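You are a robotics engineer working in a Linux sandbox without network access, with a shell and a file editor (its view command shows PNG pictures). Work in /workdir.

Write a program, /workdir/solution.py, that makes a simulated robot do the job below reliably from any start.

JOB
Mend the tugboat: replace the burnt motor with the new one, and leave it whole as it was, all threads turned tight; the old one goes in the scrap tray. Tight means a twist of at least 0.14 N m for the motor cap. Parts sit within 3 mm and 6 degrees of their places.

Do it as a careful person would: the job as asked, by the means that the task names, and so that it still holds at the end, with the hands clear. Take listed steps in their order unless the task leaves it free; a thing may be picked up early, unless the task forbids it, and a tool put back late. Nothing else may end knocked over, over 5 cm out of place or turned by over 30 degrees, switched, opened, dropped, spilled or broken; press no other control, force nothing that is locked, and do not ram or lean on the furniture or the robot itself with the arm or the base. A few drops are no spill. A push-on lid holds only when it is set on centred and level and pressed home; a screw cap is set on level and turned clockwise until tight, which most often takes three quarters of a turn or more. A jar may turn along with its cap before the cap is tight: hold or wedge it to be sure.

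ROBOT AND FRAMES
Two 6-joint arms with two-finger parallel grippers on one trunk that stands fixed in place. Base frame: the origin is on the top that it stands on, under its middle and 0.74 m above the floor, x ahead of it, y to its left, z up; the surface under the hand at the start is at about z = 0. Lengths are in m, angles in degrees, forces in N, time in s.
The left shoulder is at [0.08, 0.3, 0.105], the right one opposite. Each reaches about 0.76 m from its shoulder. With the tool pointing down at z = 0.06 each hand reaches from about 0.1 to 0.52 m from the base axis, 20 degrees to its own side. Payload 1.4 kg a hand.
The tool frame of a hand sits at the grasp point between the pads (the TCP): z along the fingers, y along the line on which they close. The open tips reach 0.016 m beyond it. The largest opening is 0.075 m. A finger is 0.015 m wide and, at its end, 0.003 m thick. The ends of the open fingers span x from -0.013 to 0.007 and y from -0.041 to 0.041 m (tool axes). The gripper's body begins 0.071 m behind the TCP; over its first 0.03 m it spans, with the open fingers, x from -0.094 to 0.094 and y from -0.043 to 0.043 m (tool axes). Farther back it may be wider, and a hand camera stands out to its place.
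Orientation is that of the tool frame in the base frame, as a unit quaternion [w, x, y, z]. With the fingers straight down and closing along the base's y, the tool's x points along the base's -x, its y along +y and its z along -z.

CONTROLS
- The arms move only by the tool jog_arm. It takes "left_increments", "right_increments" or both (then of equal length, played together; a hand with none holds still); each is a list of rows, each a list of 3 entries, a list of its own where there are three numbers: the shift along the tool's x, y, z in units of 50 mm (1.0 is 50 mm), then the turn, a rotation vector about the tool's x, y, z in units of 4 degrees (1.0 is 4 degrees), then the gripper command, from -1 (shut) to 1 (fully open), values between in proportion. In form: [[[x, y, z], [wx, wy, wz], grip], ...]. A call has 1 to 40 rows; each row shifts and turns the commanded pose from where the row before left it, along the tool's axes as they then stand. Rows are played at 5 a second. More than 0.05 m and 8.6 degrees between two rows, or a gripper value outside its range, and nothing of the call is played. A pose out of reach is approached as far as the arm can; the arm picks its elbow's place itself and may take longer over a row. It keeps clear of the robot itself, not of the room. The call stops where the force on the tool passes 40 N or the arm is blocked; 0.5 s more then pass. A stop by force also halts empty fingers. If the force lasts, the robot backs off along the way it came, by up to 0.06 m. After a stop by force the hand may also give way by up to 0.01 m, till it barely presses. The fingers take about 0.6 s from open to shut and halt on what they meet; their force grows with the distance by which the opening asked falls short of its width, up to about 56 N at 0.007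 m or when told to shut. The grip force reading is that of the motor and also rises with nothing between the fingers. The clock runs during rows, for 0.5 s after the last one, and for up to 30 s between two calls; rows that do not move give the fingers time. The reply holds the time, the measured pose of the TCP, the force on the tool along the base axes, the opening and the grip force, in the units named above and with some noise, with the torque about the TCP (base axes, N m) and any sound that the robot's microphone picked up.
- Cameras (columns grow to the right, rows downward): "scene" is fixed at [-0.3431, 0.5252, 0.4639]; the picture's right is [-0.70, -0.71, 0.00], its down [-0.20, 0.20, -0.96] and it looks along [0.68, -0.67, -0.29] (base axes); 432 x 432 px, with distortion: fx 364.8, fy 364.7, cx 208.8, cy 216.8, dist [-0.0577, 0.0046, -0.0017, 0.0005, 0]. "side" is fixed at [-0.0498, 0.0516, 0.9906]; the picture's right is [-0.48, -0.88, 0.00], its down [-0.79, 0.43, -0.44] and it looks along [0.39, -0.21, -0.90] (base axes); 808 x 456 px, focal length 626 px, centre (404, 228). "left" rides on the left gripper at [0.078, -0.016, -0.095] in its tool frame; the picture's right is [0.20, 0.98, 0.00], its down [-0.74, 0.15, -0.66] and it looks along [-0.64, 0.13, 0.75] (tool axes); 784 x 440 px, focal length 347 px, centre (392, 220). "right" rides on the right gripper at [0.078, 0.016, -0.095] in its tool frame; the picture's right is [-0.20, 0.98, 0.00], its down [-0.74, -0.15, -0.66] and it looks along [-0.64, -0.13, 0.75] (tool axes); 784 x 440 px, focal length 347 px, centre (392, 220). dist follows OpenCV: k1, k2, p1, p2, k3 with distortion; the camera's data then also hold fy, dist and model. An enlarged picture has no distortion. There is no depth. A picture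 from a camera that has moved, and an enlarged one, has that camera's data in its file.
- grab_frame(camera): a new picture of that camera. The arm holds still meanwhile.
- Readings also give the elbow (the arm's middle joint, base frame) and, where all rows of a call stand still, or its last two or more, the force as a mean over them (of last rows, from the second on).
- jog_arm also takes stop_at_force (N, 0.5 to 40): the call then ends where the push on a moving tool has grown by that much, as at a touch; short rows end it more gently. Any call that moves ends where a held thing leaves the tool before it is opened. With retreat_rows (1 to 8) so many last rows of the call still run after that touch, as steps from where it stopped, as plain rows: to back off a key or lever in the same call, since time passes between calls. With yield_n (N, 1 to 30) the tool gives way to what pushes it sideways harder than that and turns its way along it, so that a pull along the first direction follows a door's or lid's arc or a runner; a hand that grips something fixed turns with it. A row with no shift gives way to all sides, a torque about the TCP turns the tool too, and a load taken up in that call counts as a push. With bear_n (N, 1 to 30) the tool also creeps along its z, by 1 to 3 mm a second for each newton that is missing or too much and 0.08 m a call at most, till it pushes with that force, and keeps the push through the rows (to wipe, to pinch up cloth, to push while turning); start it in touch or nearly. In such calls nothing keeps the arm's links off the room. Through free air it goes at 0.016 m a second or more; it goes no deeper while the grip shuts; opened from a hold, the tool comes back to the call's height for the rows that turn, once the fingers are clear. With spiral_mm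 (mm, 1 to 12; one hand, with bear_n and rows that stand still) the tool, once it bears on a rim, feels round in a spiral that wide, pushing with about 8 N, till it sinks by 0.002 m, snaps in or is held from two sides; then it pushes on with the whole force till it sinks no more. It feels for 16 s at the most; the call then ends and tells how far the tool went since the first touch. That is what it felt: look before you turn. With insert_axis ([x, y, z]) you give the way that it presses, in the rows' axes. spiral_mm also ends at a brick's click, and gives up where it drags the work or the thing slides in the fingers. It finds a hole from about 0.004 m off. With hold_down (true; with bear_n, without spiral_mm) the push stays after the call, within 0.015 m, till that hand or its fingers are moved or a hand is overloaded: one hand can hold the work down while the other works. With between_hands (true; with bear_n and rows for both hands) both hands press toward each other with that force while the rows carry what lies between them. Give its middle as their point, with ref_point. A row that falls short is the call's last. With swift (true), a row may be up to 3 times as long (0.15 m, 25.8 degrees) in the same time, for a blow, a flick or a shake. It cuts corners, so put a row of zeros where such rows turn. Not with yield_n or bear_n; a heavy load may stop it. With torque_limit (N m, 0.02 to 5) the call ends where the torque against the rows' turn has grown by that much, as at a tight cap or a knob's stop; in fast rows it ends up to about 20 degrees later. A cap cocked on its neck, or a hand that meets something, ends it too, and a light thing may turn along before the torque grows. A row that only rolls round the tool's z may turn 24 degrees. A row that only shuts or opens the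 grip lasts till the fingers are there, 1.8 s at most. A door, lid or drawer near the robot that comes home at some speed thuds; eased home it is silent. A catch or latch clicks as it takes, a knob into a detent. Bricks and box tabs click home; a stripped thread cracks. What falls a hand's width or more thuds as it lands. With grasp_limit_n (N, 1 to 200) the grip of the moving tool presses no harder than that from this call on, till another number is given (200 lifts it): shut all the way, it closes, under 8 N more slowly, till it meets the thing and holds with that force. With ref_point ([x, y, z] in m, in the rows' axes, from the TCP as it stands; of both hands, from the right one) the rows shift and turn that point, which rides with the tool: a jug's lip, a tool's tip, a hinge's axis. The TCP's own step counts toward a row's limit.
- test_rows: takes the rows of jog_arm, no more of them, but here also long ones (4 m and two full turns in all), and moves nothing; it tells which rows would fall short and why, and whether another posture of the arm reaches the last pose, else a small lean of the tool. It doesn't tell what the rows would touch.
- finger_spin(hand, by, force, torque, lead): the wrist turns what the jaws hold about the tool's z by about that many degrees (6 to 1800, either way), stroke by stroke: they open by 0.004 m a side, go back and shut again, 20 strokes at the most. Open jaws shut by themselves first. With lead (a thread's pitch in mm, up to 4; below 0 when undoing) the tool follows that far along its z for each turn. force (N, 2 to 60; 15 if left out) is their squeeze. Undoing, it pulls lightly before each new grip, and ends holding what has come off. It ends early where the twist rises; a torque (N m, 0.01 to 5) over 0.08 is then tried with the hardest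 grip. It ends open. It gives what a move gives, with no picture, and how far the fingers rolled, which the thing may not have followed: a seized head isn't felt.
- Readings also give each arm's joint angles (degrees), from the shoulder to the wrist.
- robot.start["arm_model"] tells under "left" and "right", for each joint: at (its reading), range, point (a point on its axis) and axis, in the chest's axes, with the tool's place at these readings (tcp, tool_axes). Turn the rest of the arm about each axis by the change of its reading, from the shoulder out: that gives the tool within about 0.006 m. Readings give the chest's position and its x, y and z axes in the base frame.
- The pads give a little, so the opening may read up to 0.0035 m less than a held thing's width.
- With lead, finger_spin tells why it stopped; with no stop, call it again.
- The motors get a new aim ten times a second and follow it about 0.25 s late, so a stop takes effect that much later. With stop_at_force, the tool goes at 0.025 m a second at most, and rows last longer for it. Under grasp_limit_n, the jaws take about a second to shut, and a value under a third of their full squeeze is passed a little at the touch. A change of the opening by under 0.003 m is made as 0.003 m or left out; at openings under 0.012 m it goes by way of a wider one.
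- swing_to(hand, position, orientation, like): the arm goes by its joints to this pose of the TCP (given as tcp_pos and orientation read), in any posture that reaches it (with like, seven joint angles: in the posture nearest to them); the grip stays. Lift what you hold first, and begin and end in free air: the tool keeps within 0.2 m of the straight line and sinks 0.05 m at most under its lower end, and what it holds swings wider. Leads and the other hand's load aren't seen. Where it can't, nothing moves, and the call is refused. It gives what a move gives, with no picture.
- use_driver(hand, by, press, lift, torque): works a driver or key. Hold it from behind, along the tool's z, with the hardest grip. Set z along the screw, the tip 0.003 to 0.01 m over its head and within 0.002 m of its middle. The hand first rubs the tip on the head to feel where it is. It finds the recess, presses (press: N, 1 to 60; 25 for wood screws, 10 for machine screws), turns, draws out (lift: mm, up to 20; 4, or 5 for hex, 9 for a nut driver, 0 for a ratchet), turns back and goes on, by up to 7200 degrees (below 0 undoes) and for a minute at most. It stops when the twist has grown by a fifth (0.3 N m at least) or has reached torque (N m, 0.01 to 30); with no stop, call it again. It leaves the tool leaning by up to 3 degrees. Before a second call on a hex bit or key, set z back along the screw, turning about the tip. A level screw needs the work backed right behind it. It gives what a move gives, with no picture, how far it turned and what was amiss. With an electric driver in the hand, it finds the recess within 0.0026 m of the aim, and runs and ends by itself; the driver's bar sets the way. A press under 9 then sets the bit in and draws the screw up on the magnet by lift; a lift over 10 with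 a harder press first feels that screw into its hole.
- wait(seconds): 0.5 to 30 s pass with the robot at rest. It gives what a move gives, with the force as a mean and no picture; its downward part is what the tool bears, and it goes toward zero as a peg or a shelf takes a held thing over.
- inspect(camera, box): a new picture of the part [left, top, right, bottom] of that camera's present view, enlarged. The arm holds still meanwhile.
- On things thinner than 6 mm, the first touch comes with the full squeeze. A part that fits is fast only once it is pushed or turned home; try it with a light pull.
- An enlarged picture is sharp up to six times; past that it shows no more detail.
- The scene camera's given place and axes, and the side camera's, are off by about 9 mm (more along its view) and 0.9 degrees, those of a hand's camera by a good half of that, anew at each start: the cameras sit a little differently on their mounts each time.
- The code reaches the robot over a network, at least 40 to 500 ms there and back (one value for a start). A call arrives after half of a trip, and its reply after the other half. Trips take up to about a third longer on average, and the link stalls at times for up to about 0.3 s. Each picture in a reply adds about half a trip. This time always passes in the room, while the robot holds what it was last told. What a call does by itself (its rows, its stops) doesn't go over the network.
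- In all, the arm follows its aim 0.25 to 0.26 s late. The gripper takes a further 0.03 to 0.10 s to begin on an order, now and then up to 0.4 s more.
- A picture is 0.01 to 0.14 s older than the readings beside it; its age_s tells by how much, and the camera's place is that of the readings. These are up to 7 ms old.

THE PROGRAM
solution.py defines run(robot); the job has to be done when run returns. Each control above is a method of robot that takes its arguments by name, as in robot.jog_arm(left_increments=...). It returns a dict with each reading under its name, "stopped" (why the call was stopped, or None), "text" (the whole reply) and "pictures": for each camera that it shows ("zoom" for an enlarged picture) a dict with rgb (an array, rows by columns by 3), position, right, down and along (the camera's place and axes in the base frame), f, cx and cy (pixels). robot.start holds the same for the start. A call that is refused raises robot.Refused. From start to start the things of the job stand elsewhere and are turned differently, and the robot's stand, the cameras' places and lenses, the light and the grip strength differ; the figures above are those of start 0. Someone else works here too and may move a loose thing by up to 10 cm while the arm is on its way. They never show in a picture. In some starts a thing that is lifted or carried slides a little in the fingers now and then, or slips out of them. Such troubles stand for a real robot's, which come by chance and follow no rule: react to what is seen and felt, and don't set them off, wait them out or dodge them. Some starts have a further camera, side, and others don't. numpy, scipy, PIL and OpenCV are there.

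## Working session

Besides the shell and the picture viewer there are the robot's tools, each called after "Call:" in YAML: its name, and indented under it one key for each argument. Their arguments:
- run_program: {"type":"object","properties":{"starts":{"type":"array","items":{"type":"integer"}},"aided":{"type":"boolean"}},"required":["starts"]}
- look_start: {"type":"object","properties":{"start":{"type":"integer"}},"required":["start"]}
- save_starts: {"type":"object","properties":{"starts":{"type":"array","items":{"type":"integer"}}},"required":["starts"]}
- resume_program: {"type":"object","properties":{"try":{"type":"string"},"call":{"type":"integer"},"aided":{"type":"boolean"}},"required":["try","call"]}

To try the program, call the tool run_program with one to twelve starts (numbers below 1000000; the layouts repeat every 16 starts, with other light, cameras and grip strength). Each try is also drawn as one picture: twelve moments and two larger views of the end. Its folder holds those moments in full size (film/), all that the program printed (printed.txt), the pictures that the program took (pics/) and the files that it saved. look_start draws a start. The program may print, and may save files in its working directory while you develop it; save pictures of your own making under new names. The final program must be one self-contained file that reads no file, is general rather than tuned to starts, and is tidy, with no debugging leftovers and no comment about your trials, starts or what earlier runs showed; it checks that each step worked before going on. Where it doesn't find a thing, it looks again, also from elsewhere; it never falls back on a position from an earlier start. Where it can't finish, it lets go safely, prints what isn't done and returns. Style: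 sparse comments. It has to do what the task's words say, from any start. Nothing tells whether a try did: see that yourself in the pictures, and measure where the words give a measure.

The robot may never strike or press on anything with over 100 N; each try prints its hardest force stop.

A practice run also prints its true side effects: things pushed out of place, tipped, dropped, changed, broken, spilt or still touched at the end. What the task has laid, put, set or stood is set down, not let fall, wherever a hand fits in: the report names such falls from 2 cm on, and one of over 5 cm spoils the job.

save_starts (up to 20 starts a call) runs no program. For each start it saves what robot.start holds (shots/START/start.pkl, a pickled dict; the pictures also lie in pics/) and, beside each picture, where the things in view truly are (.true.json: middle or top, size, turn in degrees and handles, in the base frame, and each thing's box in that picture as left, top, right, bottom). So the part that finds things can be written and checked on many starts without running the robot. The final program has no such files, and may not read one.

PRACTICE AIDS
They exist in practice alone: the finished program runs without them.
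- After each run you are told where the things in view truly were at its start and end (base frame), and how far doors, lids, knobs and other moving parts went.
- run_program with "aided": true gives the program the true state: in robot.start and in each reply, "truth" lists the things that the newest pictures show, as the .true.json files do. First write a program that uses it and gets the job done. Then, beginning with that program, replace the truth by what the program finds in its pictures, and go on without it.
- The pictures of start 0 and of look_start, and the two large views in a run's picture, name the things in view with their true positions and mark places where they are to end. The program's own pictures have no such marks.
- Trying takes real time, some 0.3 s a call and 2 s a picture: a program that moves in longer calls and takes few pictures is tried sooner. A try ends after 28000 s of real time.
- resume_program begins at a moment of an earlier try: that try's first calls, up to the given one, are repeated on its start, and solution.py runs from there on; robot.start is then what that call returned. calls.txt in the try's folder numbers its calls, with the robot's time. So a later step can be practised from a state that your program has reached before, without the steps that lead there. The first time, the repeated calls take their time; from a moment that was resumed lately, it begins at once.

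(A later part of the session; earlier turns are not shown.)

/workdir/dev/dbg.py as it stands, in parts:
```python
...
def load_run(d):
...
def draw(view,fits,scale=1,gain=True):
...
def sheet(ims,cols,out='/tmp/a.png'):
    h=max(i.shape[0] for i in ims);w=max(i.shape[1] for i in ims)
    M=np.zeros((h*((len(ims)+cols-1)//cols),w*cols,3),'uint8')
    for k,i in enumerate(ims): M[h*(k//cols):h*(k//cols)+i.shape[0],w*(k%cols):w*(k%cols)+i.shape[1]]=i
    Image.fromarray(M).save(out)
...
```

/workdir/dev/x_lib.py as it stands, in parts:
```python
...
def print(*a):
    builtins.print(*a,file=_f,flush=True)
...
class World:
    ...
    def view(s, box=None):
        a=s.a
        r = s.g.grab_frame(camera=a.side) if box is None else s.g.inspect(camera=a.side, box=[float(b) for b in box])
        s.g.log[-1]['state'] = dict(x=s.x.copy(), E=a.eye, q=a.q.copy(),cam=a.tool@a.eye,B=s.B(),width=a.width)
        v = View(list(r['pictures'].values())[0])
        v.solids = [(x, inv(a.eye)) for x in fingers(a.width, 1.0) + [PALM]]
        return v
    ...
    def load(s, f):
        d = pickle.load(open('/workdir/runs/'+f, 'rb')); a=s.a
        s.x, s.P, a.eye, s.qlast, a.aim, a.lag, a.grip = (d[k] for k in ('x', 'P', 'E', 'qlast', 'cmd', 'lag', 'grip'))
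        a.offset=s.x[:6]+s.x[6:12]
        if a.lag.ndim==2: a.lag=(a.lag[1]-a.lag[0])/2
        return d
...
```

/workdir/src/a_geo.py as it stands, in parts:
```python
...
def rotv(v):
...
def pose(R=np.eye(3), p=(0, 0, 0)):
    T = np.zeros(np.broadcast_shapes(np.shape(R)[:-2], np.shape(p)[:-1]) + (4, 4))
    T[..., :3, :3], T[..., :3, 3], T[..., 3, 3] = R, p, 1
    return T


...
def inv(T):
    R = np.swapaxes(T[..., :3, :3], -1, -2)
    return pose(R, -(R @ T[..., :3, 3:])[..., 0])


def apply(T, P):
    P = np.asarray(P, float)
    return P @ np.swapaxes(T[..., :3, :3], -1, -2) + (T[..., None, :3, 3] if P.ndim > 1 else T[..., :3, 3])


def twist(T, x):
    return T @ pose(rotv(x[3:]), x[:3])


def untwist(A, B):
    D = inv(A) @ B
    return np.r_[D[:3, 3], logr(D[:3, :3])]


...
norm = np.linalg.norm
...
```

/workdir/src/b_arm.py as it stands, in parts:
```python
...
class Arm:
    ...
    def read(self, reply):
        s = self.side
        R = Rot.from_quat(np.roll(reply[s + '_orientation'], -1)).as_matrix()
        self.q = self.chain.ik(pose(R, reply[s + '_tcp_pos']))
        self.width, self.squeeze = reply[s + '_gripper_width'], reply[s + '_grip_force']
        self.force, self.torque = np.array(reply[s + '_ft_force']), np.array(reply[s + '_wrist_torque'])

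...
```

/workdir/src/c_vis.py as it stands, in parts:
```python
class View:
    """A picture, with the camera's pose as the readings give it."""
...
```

Call:
run_program:
  starts: [0,2,7,8,20,26]
  aided: true

```text
start 0: the program ran to its end; ended at 24 s after 12 calls; force stops 0; side effects: none; picture: runs/029_start0/film.png
truly, at the start (base frame, m): new motor middle [0.337, 0.005, 0.012], turned -49.0 degrees; boat cabin middle [0.297, -0.16, 0.08], turned -90.0 degrees; scrap tray top [0.227, -0.345, 0.004], turned -90.0 degrees; push pin middle [0.357, 0.285, 0.017], turned -90.0 degrees; push pin middle [0.357, 0.231, 0.017], turned -90.0 degrees; drive link middle [0.324, 0.286, 0.017], turned -90.0 degrees; link stand middle [0.337, 0.258, 0.009], turned -90.0 degrees; drive link middle [0.324, 0.232, 0.017], turned -90.0 degrees; leaflet middle [0.507, -0.14, 0.133], turned -86.0 degrees; leaflet middle [0.531, 0.43, 0.133], turned -90.0 degrees; drive motor middle [0.244, 0.29, 0.008], turned -84.0 degrees; drive motor middle [0.244, 0.23, 0.008], turned -94.0 degrees; scrap tray middle [0.227, -0.345, 0.011], turned -90.0 degrees; drive cover middle [0.167, 0.28, 0.006], turned -94.0 degrees; drive cover middle [0.167, 0.19, 0.006], turned -87.0 degrees; motor stand middle [0.177, 0.0, 0.006], turned -90.0 degrees
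truly, at the end (base frame, m): new motor middle [0.337, 0.005, 0.012], turned -49.0 degrees; boat cabin middle [0.297, -0.16, 0.08], turned -90.0 degrees; scrap tray top [0.227, -0.345, 0.004], turned -90.0 degrees; drive link middle [0.324, 0.232, 0.017], turned -90.0 degrees; drive motor middle [0.244, 0.23, 0.008], turned -94.0 degrees; push pin middle [0.357, 0.231, 0.017], turned -90.0 degrees; drive link middle [0.324, 0.286, 0.017], turned -90.0 degrees; drive motor middle [0.244, 0.29, 0.008], turned -84.0 degrees; push pin middle [0.357, 0.285, 0.017], turned -90.0 degrees; link stand middle [0.337, 0.258, 0.009], turned -90.0 degrees; drive cover middle [0.167, 0.19, 0.006], turned -87.0 degrees; drive cover middle [0.167, 0.28, 0.006], turned -94.0 degrees; scrap tray middle [0.227, -0.345, 0.011], turned -90.0 degrees; leaflet middle [0.507, -0.14, 0.133], turned -86.0 degrees; motor stand middle [0.177, 0.0, 0.006], turned -90.0 degrees; leaflet middle [0.531, 0.43, 0.133], turned -90.0 degrees

start 2: the program ran to its end; ended at 17 s after 12 calls; force stops 0; side effects: none; picture: runs/029_start2/film.png
truly, at the start (base frame, m): new motor middle [0.073, 0.104, 0.018], turned 86.0 degrees; boat cabin middle [0.217, 0.132, 0.08], turned -45.0 degrees; scrap tray top [0.298, -0.048, 0.004], turned -45.0 degrees; leaflet middle [0.394, 0.236, 0.133], turned -57.0 degrees; scrap tray middle [0.298, -0.048, 0.011], turned -45.0 degrees; motor stand middle [0.019, 0.161, 0.006], turned -45.0 degrees
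truly, at the end (base frame, m): new motor middle [0.073, 0.104, 0.018], turned 86.0 degrees; boat cabin middle [0.217, 0.132, 0.08], turned -45.0 degrees; scrap tray top [0.298, -0.048, 0.004], turned -45.0 degrees; leaflet middle [0.394, 0.236, 0.133], turned -57.0 degrees; scrap tray middle [0.298, -0.048, 0.011], turned -45.0 degrees; motor stand middle [0.019, 0.161, 0.006], turned -45.0 degrees

start 7: the program ran to its end; ended at 20 s after 12 calls; force stops 0; side effects: none; picture: runs/029_start7/film.png
truly, at the start (base frame, m): new motor middle [0.391, 0.028, 0.012], turned 91.0 degrees; boat cabin middle [0.297, 0.04, 0.08], turned -90.0 degrees; scrap tray top [0.227, -0.145, 0.004], turned -90.0 degrees; push pin middle [0.357, 0.431, 0.017], turned -90.0 degrees; drive link middle [0.324, 0.432, 0.017], turned -90.0 degrees; link stand middle [0.337, 0.458, 0.009], turned -90.0 degrees; push pin middle [0.357, 0.485, 0.017], turned -90.0 degrees; drive link middle [0.324, 0.486, 0.017], turned -90.0 degrees; drive motor middle [0.244, 0.43, 0.008], turned -94.0 degrees; scrap tray middle [0.227, -0.145, 0.011], turned -90.0 degrees; leaflet middle [0.508, 0.057, 0.133], turned -94.0 degrees; motor stand middle [0.177, 0.2, 0.006], turned -90.0 degrees; drive motor middle [0.244, 0.49, 0.008], turned -84.0 degrees; drive cover middle [0.167, 0.39, 0.006], turned -87.0 degrees; drive cover middle [0.167, 0.48, 0.006], turned -94.0 degrees; leaflet middle [0.531, 0.63, 0.133], turned -90.0 degrees
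truly, at the end (base frame, m): new motor middle [0.391, 0.028, 0.012], turned 91.0 degrees; boat cabin middle [0.297, 0.04, 0.08], turned -90.0 degrees; scrap tray top [0.227, -0.145, 0.004], turned -90.0 degrees; scrap tray middle [0.227, -0.145, 0.011], turned -90.0 degrees; motor stand middle [0.177, 0.2, 0.006], turned -90.0 degrees; drive cover middle [0.167, 0.39, 0.006], turned -87.0 degrees; drive link middle [0.324, 0.432, 0.017], turned -90.0 degrees; leaflet middle [0.508, 0.057, 0.133], turned -94.0 degrees; drive motor middle [0.244, 0.43, 0.008], turned -94.0 degrees; push pin middle [0.357, 0.431, 0.017], turned -90.0 degrees; link stand middle [0.337, 0.458, 0.009], turned -90.0 degrees; drive link middle [0.324, 0.486, 0.017], turned -90.0 degrees; push pin middle [0.357, 0.485, 0.017], turned -90.0 degrees; drive motor middle [0.244, 0.49, 0.008], turned -84.0 degrees; drive cover middle [0.167, 0.48, 0.006], turned -94.0 degrees

start 8: the program ran to its end; ended at 22 s after 12 calls; force stops 0; side effects: none; picture: runs/029_start8/film.png
truly, at the start (base frame, m): new motor middle [0.082, 0.009, 0.018], turned 37.0 degrees; boat cabin middle [0.247, 0.04, 0.08], turned -90.0 degrees; scrap tray top [0.177, -0.145, 0.004], turned -90.0 degrees; push pin middle [0.307, 0.431, 0.017], turned -90.0 degrees; link stand middle [0.287, 0.458, 0.009], turned -90.0 degrees; drive link middle [0.274, 0.486, 0.017], turned -90.0 degrees; drive motor middle [0.194, 0.43, 0.008], turned -94.0 degrees; scrap tray middle [0.177, -0.145, 0.011], turned -90.0 degrees; leaflet middle [0.485, -0.01, 0.133], turned -87.0 degrees; drive motor middle [0.194, 0.49, 0.008], turned -84.0 degrees; motor stand middle [0.127, 0.2, 0.006], turned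 -90.0 degrees; drive cover middle [0.117, 0.39, 0.006], turned -87.0 degrees; leaflet middle [0.481, 0.63, 0.133], turned -90.0 degrees; drive cover middle [0.117, 0.48, 0.006], turned -94.0 degrees
truly, at the end (base frame, m): new motor middle [0.082, 0.009, 0.018], turned 37.0 degrees; boat cabin middle [0.247, 0.04, 0.08], turned -90.0 degrees; scrap tray top [0.177, -0.145, 0.004], turned -90.0 degrees; scrap tray middle [0.177, -0.145, 0.011], turned -90.0 degrees; motor stand middle [0.127, 0.2, 0.006], turned -90.0 degrees; drive motor middle [0.194, 0.43, 0.008], turned -94.0 degrees; leaflet middle [0.485, -0.01, 0.133], turned -87.0 degrees; drive cover middle [0.117, 0.39, 0.006], turned -87.0 degrees; link stand middle [0.287, 0.458, 0.009], turned -90.0 degrees; drive link middle [0.274, 0.486, 0.017], turned -90.0 degrees; drive motor middle [0.194, 0.49, 0.008], turned -84.0 degrees; drive cover middle [0.117, 0.48, 0.006], turned -94.0 degrees

start 20: the program ran to its end; ended at 19 s after 12 calls; force stops 0; side effects: none; picture: runs/029_start20/film.png
truly, at the start (base frame, m): new motor middle [0.169, 0.207, 0.018], turned 82.0 degrees; boat cabin middle [0.397, -0.01, 0.08], turned -90.0 degrees; scrap tray top [0.327, -0.195, 0.004], turned -90.0 degrees; drive link middle [0.424, 0.382, 0.017], turned -90.0 degrees; drive motor middle [0.344, 0.38, 0.008], turned -94.0 degrees; link stand middle [0.437, 0.408, 0.009], turned -90.0 degrees; scrap tray middle [0.327, -0.195, 0.011], turned -90.0 degrees; drive cover middle [0.267, 0.34, 0.006], turned -87.0 degrees; drive link middle [0.424, 0.436, 0.017], turned -90.0 degrees; push pin middle [0.457, 0.435, 0.017], turned -90.0 degrees; drive motor middle [0.344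, 0.44, 0.008], turned -84.0 degrees; motor stand middle [0.277, 0.15, 0.006], turned -90.0 degrees; drive cover middle [0.267, 0.43, 0.006], turned -94.0 degrees; leaflet middle [0.611, 0.058, 0.133], turned -88.0 degrees; leaflet middle [0.631, 0.58, 0.133], turned -90.0 degrees
truly, at the end (base frame, m): new motor middle [0.169, 0.207, 0.018], turned 82.0 degrees; boat cabin middle [0.397, -0.01, 0.08], turned -90.0 degrees; scrap tray top [0.327, -0.195, 0.004], turned -90.0 degrees; scrap tray middle [0.327, -0.195, 0.011], turned -90.0 degrees; motor stand middle [0.277, 0.15, 0.006], turned -90.0 degrees; drive cover middle [0.267, 0.34, 0.006], turned -87.0 degrees; drive motor middle [0.344, 0.38, 0.008], turned -94.0 degrees; drive cover middle [0.267, 0.43, 0.006], turned -94.0 degrees; drive motor middle [0.344, 0.44, 0.008], turned -84.0 degrees; push pin middle [0.457, 0.381, 0.017], turned -90.0 degrees; link stand middle [0.437, 0.408, 0.009], turned -90.0 degrees; push pin middle [0.457, 0.435, 0.017], turned -90.0 degrees; leaflet middle [0.611, 0.058, 0.133], turned -88.0 degrees

start 26: the program ran to its end; ended at 22 s after 12 calls; force stops 0; side effects: none; picture: runs/029_start26/film.png
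truly, at the start (base frame, m): new motor middle [0.355, 0.186, 0.012], turned 174.0 degrees; boat cabin middle [0.347, 0.04, 0.08], turned -90.0 degrees; scrap tray top [0.277, -0.145, 0.004], turned -90.0 degrees; push pin middle [0.407, 0.431, 0.017], turned -90.0 degrees; drive link middle [0.374, 0.432, 0.017], turned -90.0 degrees; link stand middle [0.387, 0.458, 0.009], turned -90.0 degrees; leaflet middle [0.53, 0.133, 0.133], turned -90.0 degrees; drive motor middle [0.294, 0.43, 0.008], turned -94.0 degrees; push pin middle [0.407, 0.485, 0.017], turned -90.0 degrees; drive link middle [0.374, 0.486, 0.017], turned -90.0 degrees; scrap tray middle [0.277, -0.145, 0.011], turned -90.0 degrees; motor stand middle [0.227, 0.2, 0.006], turned -90.0 degrees; drive cover middle [0.217, 0.39, 0.006], turned -87.0 degrees; drive motor middle [0.294, 0.49, 0.008], turned -84.0 degrees; drive cover middle [0.217, 0.48, 0.006], turned -94.0 degrees; leaflet middle [0.581, 0.63, 0.133], turned -90.0 degrees
truly, at the end (base frame, m): new motor middle [0.355, 0.186, 0.012], turned 174.0 degrees; boat cabin middle [0.347, 0.04, 0.08], turned -90.0 degrees; scrap tray top [0.277, -0.145, 0.004], turned -90.0 degrees; motor stand middle [0.227, 0.2, 0.006], turned -90.0 degrees; scrap tray middle [0.277, -0.145, 0.011], turned -90.0 degrees; drive cover middle [0.217, 0.39, 0.006], turned -87.0 degrees; leaflet middle [0.53, 0.133, 0.133], turned -90.0 degrees; drive motor middle [0.294, 0.43, 0.008], turned -94.0 degrees; drive link middle [0.374, 0.432, 0.017], turned -90.0 degrees; drive cover middle [0.217, 0.48, 0.006], turned -94.0 degrees; link stand middle [0.387, 0.458, 0.009], turned -90.0 degrees; drive motor middle [0.294, 0.49, 0.008], turned -84.0 degrees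; drive link middle [0.374, 0.486, 0.017], turned -90.0 degrees; push pin middle [0.407, 0.485, 0.017], turned -90.0 degrees
```

```bash
cd /workdir; ls -d runs/029*; cat runs/029_start2/out.txt; python3 - <<'EOF'
import pickle,glob,os
for d in sorted(glob.glob('/workdir/runs/029*')):
    log=pickle.load(open(d+'/log.pkl','rb')); print(d,round(sum(l['real'] for l in log)),os.path.getmtime(d+'/log.pkl')%1000,log[-2]['r'].get('time'),[(l['name'][:4],round(l['real'],1)) for l in log[:8]])
EOF
```

```text
runs/029_start0
runs/029_start2
runs/029_start20
runs/029_start26
runs/029_start7
runs/029_start8
right [  0. -30. 105.  82.  90.   0.] [ 0.09 -1.27  0.35 -0.09  0.31  0.26]
left [  0. -30. 105.  82.  90.   0.] [-0.21 -0.95 -0.07  0.59  0.   -0.33]
right [  6. -20. 104.  81.  46. 106.] [-0.4   1.27 -0.04  0.15 -0.3  -0.34]
right [-18. -32. 111.  81.  48. 100.] [ 0.15 -0.48 -0.35  0.23  0.03  0.12]
left [  -6.  -20.  104.   81.  134. -106.] [ 0.39  1.07 -0.04 -0.34 -0.14  1.  ]
left [  18.  -32.  111.   81.  132. -100.] [-0.65 -0.96  0.26  0.02  0.05 -0.85]
/workdir/runs/029_start0 21 570.0568058490753 23.1 [('jog_', 1.9), ('grab', 1.1), ('jog_', 2.1), ('grab', 1.3), ('jog_', 3.2), ('grab', 1.3), ('jog_', 1.4), ('grab', 1.0)]
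/workdir/runs/029_start2 16 597.4491665363312 16.7 [('jog_', 1.5), ('grab', 0.7), ('jog_', 1.1), ('grab', 1.0), ('jog_', 2.8), ('grab', 1.5), ('jog_', 1.2), ('grab', 0.8)]
/workdir/runs/029_start20 18 597.8670275211334 18.4 [('jog_', 1.7), ('grab', 1.3), ('jog_', 1.7), ('grab', 1.3), ('jog_', 2.9), ('grab', 1.1), ('jog_', 1.1), ('grab', 0.9)]
/workdir/runs/029_start26 20 573.1335458755493 21.2 [('jog_', 1.8), ('grab', 1.0), ('jog_', 1.7), ('grab', 1.3), ('jog_', 3.0), ('grab', 1.0), ('jog_', 1.4), ('grab', 1.0)]
/workdir/runs/029_start7 20 572.3393933773041 19.5 [('jog_', 1.8), ('grab', 1.2), ('jog_', 1.8), ('grab', 1.2), ('jog_', 2.7), ('grab', 0.8), ('jog_', 1.3), ('grab', 1.0)]
/workdir/runs/029_start8 20 569.3403141498566 21.3 [('jog_', 1.8), ('grab', 1.3), ('jog_', 1.9), ('grab', 1.2), ('jog_', 2.7), ('grab', 1.2), ('jog_', 1.3), ('grab', 1.2)]
```

```bash
cd /workdir; cat > /tmp/t.py <<'EOF'
exec(open('/workdir/dev/dbg.py').read())
ims=[]
for k in (0,2,7,20):
    log,out=load_run(f'029_start{k}')
    for i in (2,4,3): ims.append(cv2.resize(draw(View(out[i][2]),[]),None,fx=0.66,fy=0.66,interpolation=cv2.INTER_AREA))
sheet(ims,3); print(log[-1]['r']['truth'][:2])
EOF
python3 /tmp/t.py
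```

```text
[{'name': 'new motor', 'centre': [0.169, 0.207, 0.018], 'size': [0.024, 0.024, 0.035], 'yaw': 82.0, 'tilt': 0, 'foot_top_z': [0.0, 0.035]}, {'name': 'boat cabin', 'centre': [0.397, -0.01, 0.08], 'size': [0.074, 0.054, 0.072], 'yaw': -90.0, 'tilt': 0, 'foot_top_z': [0.044, 0.116]}]
```

View /tmp/a.png

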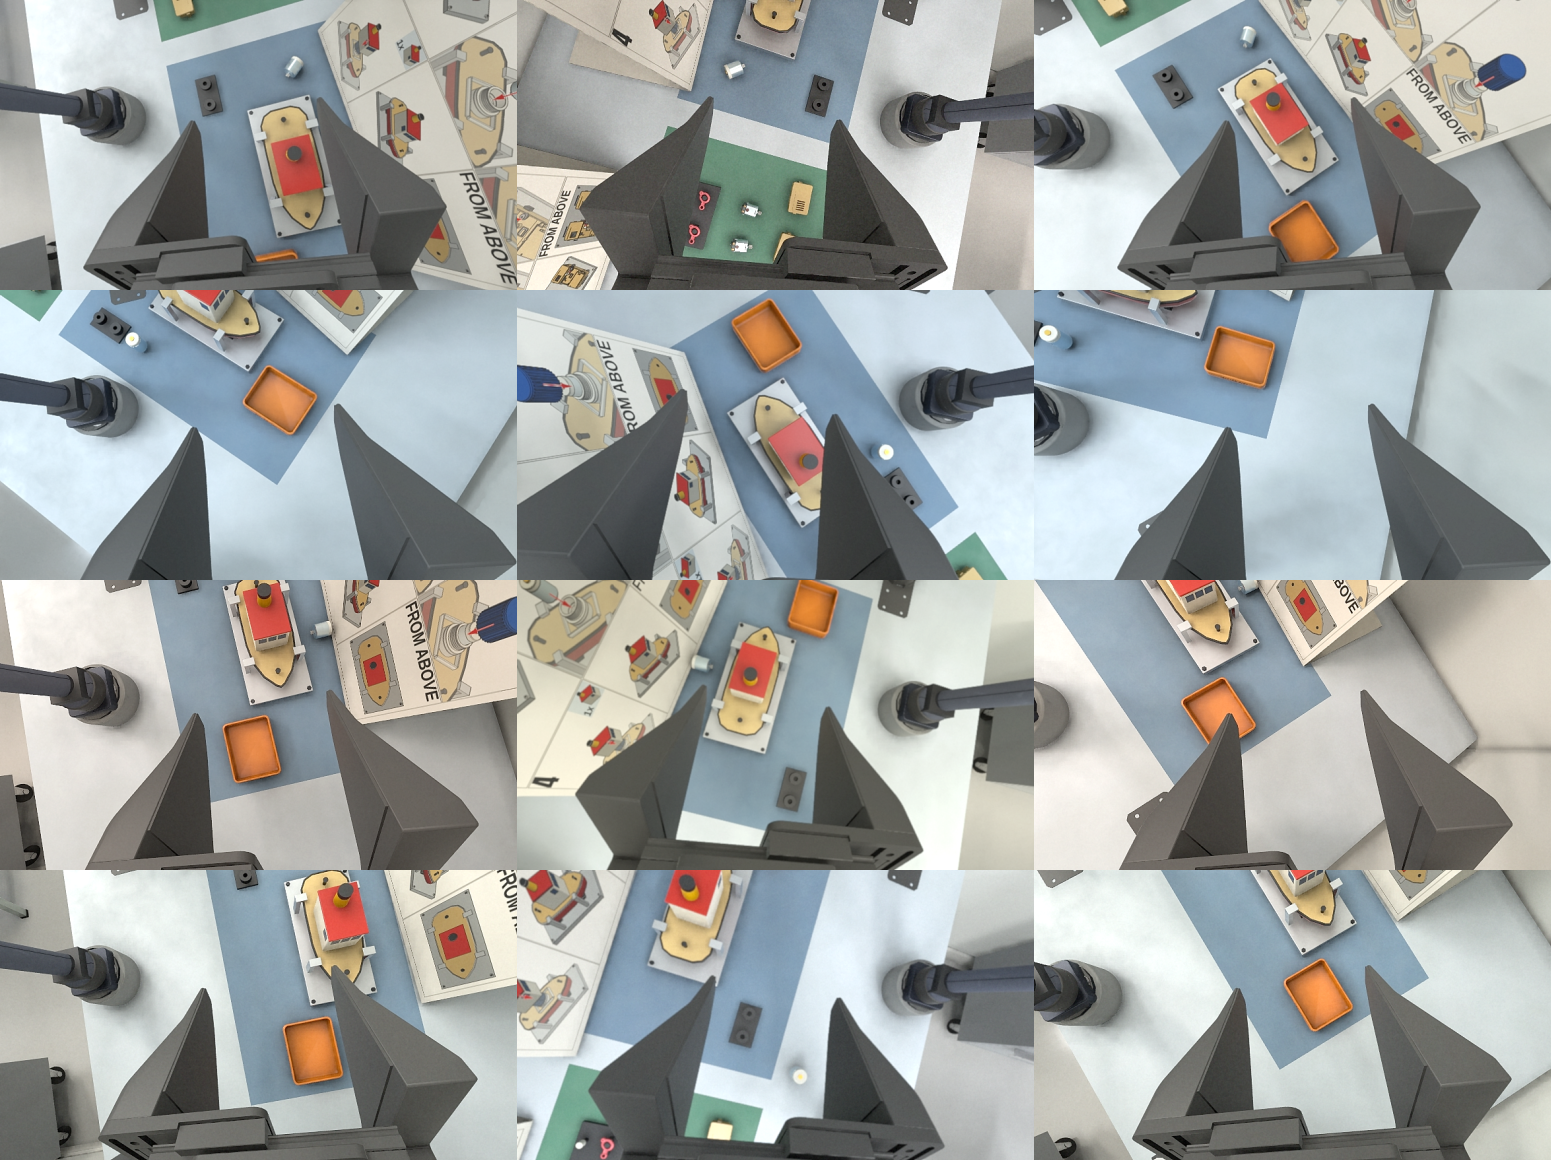

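```bash
cd /workdir; cp -r src src_old; cat > src/c_vis.py <<'EOF'


# Pictures

ANY = (np.nan,) * 3
OPPONENT = np.array([[0.33, 1.0, 0.5], [0.33, -1.0, 0.5], [0.33, 0.0, -1.0]], np.float32)


class Solid:
    """A convex body of one colour."""

    def __init__(self, corners, colour=ANY, edges=True):
        self.v, self.colour, self.edges = np.asarray(corners, float) / 1000, colour, edges
        faces = ConvexHull(self.v).equations
        self.planes = faces[np.unique(faces.round(5), axis=0, return_index=True)[1]]

    def placed(self, T):
        normals = self.planes[:, :3] @ T[:3, :3].T
        return normals, self.planes[:, 3] - normals @ T[:3, 3]

    def depth(self, T, rays):
        """Depth at which each ray from the origin enters the body placed at T."""
        normals, offsets = self.placed(T)
        slope = rays @ normals.T
        t = -offsets / np.where(abs(slope) < 1e-12, 1e-12, slope)
        enter, leave = np.where(slope < 0, t, -np.inf).max(1), np.where(slope >= 0, t, np.inf).min(1)
        return np.where((enter < leave) & (enter > 0), enter, np.inf)


class View:
    """A picture, with the bodies (in the camera's frame) that may hide what is looked for."""

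    def __init__(self, img, f, centre, blocks=()):
        self.img, self.f, self.c, self.blocks = img, f, centre, list(blocks)
        self.size = np.array(img.shape[1::-1])
        self.soft = cv2.GaussianBlur(img, (0, 0), 0.7)

    def shrunk(self, k):
        k = max(1, int(round(k)))
        img = cv2.resize(self.img, None, fx=1 / k, fy=1 / k, interpolation=cv2.INTER_AREA)
        return View(img, self.f / k, (self.c + 0.5) / k - 0.5, self.blocks)

    def pixels(self, P):
        return P[..., :2] / np.maximum(P[..., 2:], 1e-3) * self.f + self.c

    def rays(self, uv):
        return np.concatenate([(uv - self.c) / self.f, np.ones(uv.shape[:-1] + (1,))], -1)

    def inside(self, uv, margin=3):
        return ((uv >= margin) & (uv < self.size - margin)).all(-1)

    def sample(self, uv, img=None):
        return cv2.remap(self.soft if img is None else img, uv.astype(np.float32), None, cv2.INTER_LINEAR,
                         borderMode=cv2.BORDER_REPLICATE)

    def hidden(self, margin):
        """Mask of the pixels within a margin of the blocking bodies."""
        mask = np.zeros(self.img.shape[:2], np.uint8)
        for solid, T in self.blocks:
            P = apply(T, solid.v)
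            if P[:, 2].max() > 0:
                cv2.fillConvexPoly(mask, cv2.convexHull(np.clip(self.pixels(P), -1e5, 1e5).astype(np.int32)), 1)
        return cv2.dilate(mask, np.ones((2 * margin + 1,) * 2, np.uint8))


def step_score(inner, outer, step):
    """The share of an expected colour step that two colours show; any contrast counts for ANY."""
    seen, wanted = (inner - outer) @ OPPONENT, step @ OPPONENT
    size, contrast = norm(wanted, axis=-1), norm(seen, axis=-1)
    along = (seen * wanted).sum(-1) / size
    across = np.sqrt(np.maximum(contrast ** 2 - along ** 2, 0))
    return np.where(np.isnan(size), 0.4 * np.tanh(contrast / 0.15), (along - 0.5 * across) / size)


class Outline:
    """Points on the visible silhouettes of a model, each with the colour step expected there."""

    def __init__(self, view, model, T, ground, spacing=4.0):
        found = [np.zeros((0, 6))]
        for k, solid in enumerate(model):
            P = apply(T, solid.v)
            if not solid.edges or P[:, 2].min() < 0.01:
                continue
            uv = view.pixels(P)
            a = cv2.convexHull(uv.astype(np.float32), returnPoints=False).ravel()
            b = np.roll(a, -1)
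            side = uv[b] - uv[a]
            length = np.hypot(*side.T) + 1e-9
            ends = np.cumsum(length)
            n = int(np.clip(ends[-1] / spacing, 8, 400))
            at = (np.arange(n) + 0.5) * ends[-1] / n
            i = np.searchsorted(ends, at)
            f = 1 - (ends[i] - at) / length[i]
            f = f * P[a[i], 2] / (f * P[a[i], 2] + (1 - f) * P[b[i], 2])
            points = solid.v[a[i]] + f[:, None] * (solid.v[b[i]] - solid.v[a[i]])
            found.append(np.c_[points, side[i, 1] / length[i], -side[i, 0] / length[i], np.full(n, k)])
        found = np.concatenate(found)
        found = found[view.inside(view.pixels(apply(T, found[:, :3])))]
        points, normals, owner = found[:, :3], found[:, 3:5], found[:, 5]
        P = apply(T, points)
        across = np.array([-0.4, -1.6, 0.4, 1.6])[:, None, None]
        rays = view.rays(view.pixels(P) + across * normals).reshape(-1, 3)
        scene = [(solid, T) for solid in model] + view.blocks
        depths = np.array([s.depth(at, rays) for s, at in scene] + [np.full(len(rays), 1e3)])
        hit, depth = depths.argmin(0).reshape(4, -1), depths.min(0).reshape(4, -1)
        colour = np.array([s.colour for s in model] + [ANY] * len(view.blocks) + [ground])[hit]
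        step = colour[0] - colour[2]
        mixed = (abs(colour[::2] - colour[1::2]).sum(-1) > 0.05).any(0)
        ok = (hit[0] == owner) & (depth[2] > P[:, 2] - 0.0015) & ~mixed & ~(norm(step, axis=1) < 0.12)
        self.points, self.normals, self.step, self.owner = points[ok], normals[ok], step[ok], owner[ok]

    def match(self, view, T, reach):
        """The best edge along each normal, and how far it can be trusted."""
        uv = view.pixels(apply(T, self.points))
        k = np.arange(-reach - 2, reach + 2.01, 0.5)
        profile = view.sample(uv[:, None] + k[:, None] * self.normals[:, None])
        score = step_score(profile[:, :-4], profile[:, 4:], self.step[:, None])
        before, at, after, k = score[:, :-2], score[:, 1:-1], score[:, 2:], k[3:-3]
        worth = np.where((at >= before) & (at > after), at, 0) * np.exp(-0.5 * (k / (reach + 0.5)) ** 2)
        best = np.arange(len(uv)), worth.argmax(1)
        a, b, c = before[best], at[best], after[best]
        away = k[best[1]] + np.clip(0.25 * (a - c) / np.minimum(a - 2 * b + c, -1e-9), -1, 1)
        level = max(np.percentile(b, 70), 0.15)
        trust = np.where((worth[best] > 0) & (b > 0.25 * level), np.minimum(b / level, 1), 0)
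        return uv + away[:, None] * self.normals, trust

    def misfit(self, view, T, edges):
        P = apply(T, self.points)
        pull = np.c_[self.normals, -(self.normals * P[:, :2]).sum(1) / P[:, 2]] * view.f / P[:, 2:] @ T[:3, :3]
        return ((edges - view.pixels(P)) * self.normals).sum(1), np.c_[pull, np.cross(self.points, pull)]


class Fit:
    """The pose near a guess (camera frame) that lays a model's outline on the picture's edges."""

    def __init__(self, view, model, guess, spread, ground, start, reaches):
        prior = np.linalg.inv(spread)
        self.T, self.spread, self.share, self.count = start, spread, 0.0, 0
        T = start
        for reach in reaches:
            outline = Outline(view, model, T, ground)
            if len(outline.points) < 12:
                return
            for _ in range(2):
                edges, trust = outline.match(view, T, reach)
                for _ in range(3):
                    miss, J = outline.misfit(view, T, edges)
                    w = trust / (1 + (miss / (0.4 * reach)) ** 2) ** 2 / max(1.0, 0.3 * reach) ** 2
                    H = J.T @ (J * w[:, None]) + prior
                    T = twist(T, np.linalg.solve(H, J.T @ (w * miss) - prior @ untwist(guess, T)))
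        good = (trust > 0) & (abs(miss) < 1.0)
        self.T, self.spread, self.share, self.count = T, np.linalg.inv(H), good.mean(), good.sum()
        note(keep=(self, view, outline, good))


def slide(view, model, T, ground, reach):
    """Turns the line of sight by up to reach pixels onto the best edges; gives a score and the pose."""
    outline = Outline(view, model, T, ground, 6.0)
    if len(outline.points) < 10:
        return 0.0, T
    uv = view.pixels(apply(T, outline.points))
    blurred = cv2.GaussianBlur(view.img, (0, 0), 1.3)
    k = np.arange(-(reach // 2), reach // 2 + 1) * 2.0
    moves = np.stack(np.meshgrid(k, k), -1).reshape(-1, 2)
    at, n = uv[:, None] + moves, 2 * outline.normals[:, None]
    score = step_score(view.sample(at - n, blurred), view.sample(at + n, blurred), outline.step[:, None])
    score = np.clip(score, 0, 0.35).sum(0) / (len(uv) + 5)
    a, b = view.rays(uv.mean(0)), view.rays(uv.mean(0) + moves[score.argmax()])
    return score.max(), pose(rotv(np.cross(a, b) / norm(a) / norm(b))) @ T


def warm_blobs(view):
    """Middles of the red and orange patches, the largest first."""
    r, g, b = np.moveaxis(view.soft, -1, 0)
    mask = (r - np.maximum(g, b) > 0.13 * (r + g + b) + 0.02) & (view.hidden(2) == 0)
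    mask = cv2.morphologyEx(mask.astype(np.uint8), cv2.MORPH_OPEN, np.ones((5, 5), np.uint8))
    _, _, stats, middles = cv2.connectedComponentsWithStats(mask)
    return [middles[i] for i in np.argsort(-stats[:, 4]) if i and stats[i, 4] > 250]


def small_blobs(view, size):
    """Middles of the patches of about that many pixels that have edges all round, the clearest first."""
    img = np.sqrt(view.soft) @ OPPONENT
    free = 1 - view.hidden(3)[..., None]
    gx, gy = (cv2.Sobel(img, -1, *d) * free for d in ((1, 0), (0, 1)))
    xx, xy, yy = (cv2.GaussianBlur(p.sum(-1), (0, 0), 0.4 * size) for p in (gx * gx, gx * gy, gy * gy))
    weakest = xx + yy - np.hypot(xx - yy, 2 * xy)
    top = cv2.dilate(weakest, np.ones((int(size),) * 2, np.uint8))
    rows, cols = np.nonzero((weakest == top) & (weakest > 2 * np.median(weakest[free[..., 0] > 0])))
    return list(np.c_[cols, rows][np.argsort(-weakest[rows, cols])].astype(float))
EOF
cat > src/d_model.py <<'EOF'


# Models

TAN, DARK, STEEL, RED = (0.78, 0.66, 0.44), (0.2, 0.2, 0.2), (0.7, 0.7, 0.72), (0.72, 0.17, 0.16)
WHITE, CREAM, LIGHT, GREY = (0.8, 0.78, 0.74), (0.75, 0.73, 0.68), (0.9, 0.88, 0.84), (0.55, 0.54, 0.5)
YELLOW, BRASS, ORANGE, BROWN = (0.75, 0.52, 0.06), (0.65, 0.5, 0.12), (0.75, 0.35, 0.1), (0.25, 0.17, 0.14)
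MAT, BLUE, GLASS = (0.35, 0.45, 0.55), (0.1, 0.25, 0.65), (0.15, 0.3, 0.5)


def prism(outline, z0, z1):
    return [(x, y, z) for z in (z0, z1) for x, y in outline]


def box(x0, x1, y0, y1, z0, z1):
    return prism([(x0, y0), (x1, y0), (x1, y1), (x0, y1)], z0, z1)


def ring(r, z, x=0, y=0, n=32):
    return [(x + r * np.cos(a), y + r * np.sin(a), z) for a in np.arange(n) * 2 * np.pi / n]


def drum(r, z0, z1, x=0, y=0, n=32):
    return ring(r, z0, x, y, n) + ring(r, z1, x, y, n)


def boat_model():
    """The open boat in its cradle; the origin is on the table under the well, x points to the bow."""
    half = [(-90.8, 15.7), (-85.2, 27.8), (-72, 35.4), (-30, 37.4), (20.2, 37.4), (52, 33.4), (77.5, 21.6), (95.3, 5.8)]
    deck = np.array([(x, -y) for x, y in half] + [(98.6, 0)] + half[::-1])
    out = (np.roll(deck, -1, 0) - deck) @ [[0, -1], [1, 0]]
    out /= norm(out, axis=1)[:, None]
    rail = deck + 2.85 * (out + np.roll(out, 1, 0)) / (1 + (out * np.roll(out, 1, 0)).sum(1))[:, None]
    parts = [Solid(box(-112.1, 112.1, -55.8, 55.8, 0, 9.9), STEEL),
             Solid(prism(deck, 43, 44), TAN), Solid(prism(rail, 40, 43.9), DARK),
             Solid(prism(rail * 0.97, 39, 40) + prism(rail * [0.8, 0.5], 14, 15), RED, False),
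             Solid(drum(20.2, 44, 54.8), WHITE), Solid(drum(16.2, 64.4, 64.7), (1, 0.98, 0.94)),
             Solid(drum(12.55, 64.7, 64.72), GREY)]
    for s in (-1, 1):
        parts += [Solid(box(s * 29.5, s * 32, -20.4, 20.4, 44, 47.8), LIGHT),
                  Solid(box(-29.5, 29.5, s * 20.4, s * 22.9, 44, 47.8), LIGHT)]
        parts += [Solid(drum(3.7, 9.9, 11.6, x, s * 50.3, 12), DARK) for x in (-106.6, 106.6)]
        for x in (-56.3, 50.3):
            parts += [Solid(box(x - 6, x + 6, s * 32.1, s * 50.2, 45.5, 48.6), STEEL),
                      Solid(box(x - 6, x + 6, s * 42, s * 50.2, 9.9, 45.5), STEEL, False)]
    for x in (-72.4, 76.5):
        parts += [Solid(drum(4.1, 52.1, 54.1, x, 0, 12), DARK), Solid(drum(3, 44, 52.1, x, 0, 8), DARK, False)]
    bulk = [box(-112, 112, -56, 56, 0, 11), prism(rail[::2], 0, 47), drum(21, 0, 55, n=8), drum(17, 0, 64.7, n=8)]
    bulk += [box(x - 6, x + 6, -50, 50, 0, 49) for x in (-56, 50)] + [box(x - 4, x + 4, -4, 4, 0, 54) for x in (-72, 76)]
    return parts, [Solid(b) for b in bulk]


def cabin_model():
    parts = [Solid(box(-37, 37, -27, 27, 45.4, 47.9), RED),
             Solid(box(-35.6, 35.6, -25.1, 25.1, 0, 45.4) + box(-35, 35, -25.7, 25.7, 0, 45.4), WHITE),
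             Solid(ring(10.1, 47.9, -15.2) + ring(9.3, 66, -15.2), YELLOW), Solid(drum(9.35, 66, 72, -15.2), DARK)]
    parts += [Solid(box(35.5, 35.9, y - 5.95, y + 5.95, 27.4, 38.8), GLASS) for y in (-14.7, 0, 14.7)]
    return parts, [Solid(box(-37, 37, -27, 27, 0, 48)), Solid(drum(10.5, 48, 72, -15, n=8))]


def cap_model():
    parts = [Solid(drum(19.6, 0, 27.5) + ring(18.4, 29), BLUE)]
    return parts, [Solid(drum(20.5, 0, 29, n=8))]


def motor_model(can, end):
    """The origin is at the pinion's tip."""
    parts = [Solid(drum(2.8, 0.3, 7, n=12), can), Solid(ring(11.3, 7) + drum(12, 7.7, 28.6), can),
             Solid(drum(12, 28.6, 32.9) + ring(11.3, 33.6), end), Solid(drum(4, 33.6, 35.2, n=16), BRASS)]
    return parts, [Solid(drum(12.5, 7, 35, n=8)), Solid(drum(3, 0, 7, n=4))]


def tray_model():
    parts = [Solid(box(-50, 50, -37, 37, 0, 22) + box(-47, 47, -40, 40, 0, 22), ORANGE)]
    return parts, parts


def leaflet_model(x0, x1):
    """A leaning sheet with its foot on the x axis, solid down to the table."""
    return Solid([(x, y, z) for x in (x0, x1) for y, z in ((0, 0), (185, 268), (200, 268), (200, 0))])


def hand_model(width, slack=0.0):
    tip = [(7, 0, 16), (7, 2.8, 16.5), (-4.2, 0, 16.4), (-4.2, 2, 15.4), (7.3, 0, -11.3), (7.3, 7.5, -11.3),
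           (-45, 0, -32), (-45, 2, -34)]
    root = [(7.3, 0.5, -11.3), (7.3, 7.5, -11.3), (-45, 0.5, -33), (7.7, 22.5, -48), (7.7, 0.5, -48),
            (-60, 1, -48), (-60, 8, -48)]
    parts = [Solid(box(-100, 9, -70, 70, -90, -58), DARK, False)]
    for s in (-1, 1):
        for shape in (tip, root, box(-62, 8, 0, 23, -64, -48)):
            corners = [(x, s * (width * 500 + 0.16 + y + (slack if y > 1 else -slack)), z + slack) for x, y, z in shape]
            parts.append(Solid(corners, DARK, shape in (tip, root)))
    return parts


def hand_balls(width, eye):
    """Balls (x, y, z, radius) that stand for the hand and its camera."""
    finger = [(7, 3, 16, 0), (-5, 2, 16, 0), (7, 5, 2, 0), (-20, 2, 0, 1), (7, 8, -12, 1), (-32, 2, -14, 2),
              (-45, 3, -27, 3), (7, 15, -30, 2), (-20, 8, -30, 2), (7, 23, -48, 3), (-25, 15, -48, 3), (-60, 8, -40, 3)]
    balls = [(x, s * (width * 500 + y), z, r) for x, y, z, r in finger for s in (-1, 1)]
    balls += [(x, y, z, 4) for x, z in ((-96, -50), (-75, -47), (-45, -62), (-20, -62), (6, -62), (6, -90), (-96, -72))
              for y in (-43, -21, 0, 21, 43)]
    balls += [(-46, 0, -110, 33), (-46, 0, -140, 33), (-44, 0, -170, 42), (25, 0, -118, 18), (55, 0, -118, 18)]
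    return np.r_[np.array(balls) / 1000, [[*apply(eye, [0, 0, -0.014]), 0.023]]]


TRUNK = [((0, 0, 0), (0, 0, 0.015), 0.056), ((0, 0, 0), (0, 0, 0.1), 0.042), ((0, 0, 0.1), (-0.12, 0, 0.55), 0.03)]
EOF
cat > /tmp/t.py <<'EOF'
import pickle,numpy as np
from scipy.spatial.transform import Rotation as Rot
np.set_printoptions(precision=3,suppress=True)
for k in range(0,32,3):
    s=pickle.load(open(f'/workdir/shots/{k}/start.pkl','rb'))
    p=s['pictures']['right']; R=Rot.from_quat(np.roll(s['right_orientation'],-1)).as_matrix()
    print(k,R.T@(np.array(p['position'])-s['right_tcp_pos']),R.T@p['along'],p['f'],p['cx'],p['cy'],p['rgb'].shape,np.percentile(p['rgb'],90,axis=(0,1)),[x for x in p if x not in('rgb','position','right','down','along','f','cx','cy')])
EOF
python3 /tmp/t.py
```

```text
0 [ 0.078  0.016 -0.095] [-0.643 -0.133  0.754] 347.1 392.0 220.0 (440, 784, 3) [173. 170. 161.] ['age_s']
3 [ 0.078  0.016 -0.095] [-0.643 -0.133  0.754] 347.1 392.0 220.0 (440, 784, 3) [109. 117. 116.] ['age_s']
6 [ 0.078  0.016 -0.096] [-0.64  -0.134  0.756] 347.1 392.0 220.0 (440, 784, 3) [121. 114. 107.] ['age_s']
9 [ 0.078  0.016 -0.095] [-0.642 -0.133  0.755] 347.1 392.0 220.0 (440, 784, 3) [126. 132. 141.] ['age_s']
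12 [ 0.078  0.017 -0.095] [-0.641 -0.135  0.755] 347.1 392.0 220.0 (440, 784, 3) [179. 183. 177.] ['age_s']
15 [ 0.078  0.016 -0.096] [-0.644 -0.134  0.753] 347.1 392.0 220.0 (440, 784, 3) [154. 152. 148.] ['age_s']
18 [ 0.078  0.015 -0.095] [-0.642 -0.132  0.755] 347.1 392.0 220.0 (440, 784, 3) [123. 131. 129.] ['age_s']
21 [ 0.078  0.016 -0.095] [-0.643 -0.134  0.754] 347.1 392.0 220.0 (440, 784, 3) [157. 160. 158.] ['age_s']
24 [ 0.078  0.016 -0.095] [-0.642 -0.133  0.755] 347.1 392.0 220.0 (440, 784, 3) [174. 174. 172.] ['age_s']
27 [ 0.078  0.016 -0.096] [-0.641 -0.132  0.756] 347.1 392.0 220.0 (440, 784, 3) [157. 158. 153.] ['age_s']
30 [ 0.078  0.015 -0.095] [-0.644 -0.132  0.754] 347.1 392.0 220.0 (440, 784, 3) [179. 172. 158.] ['age_s']
```

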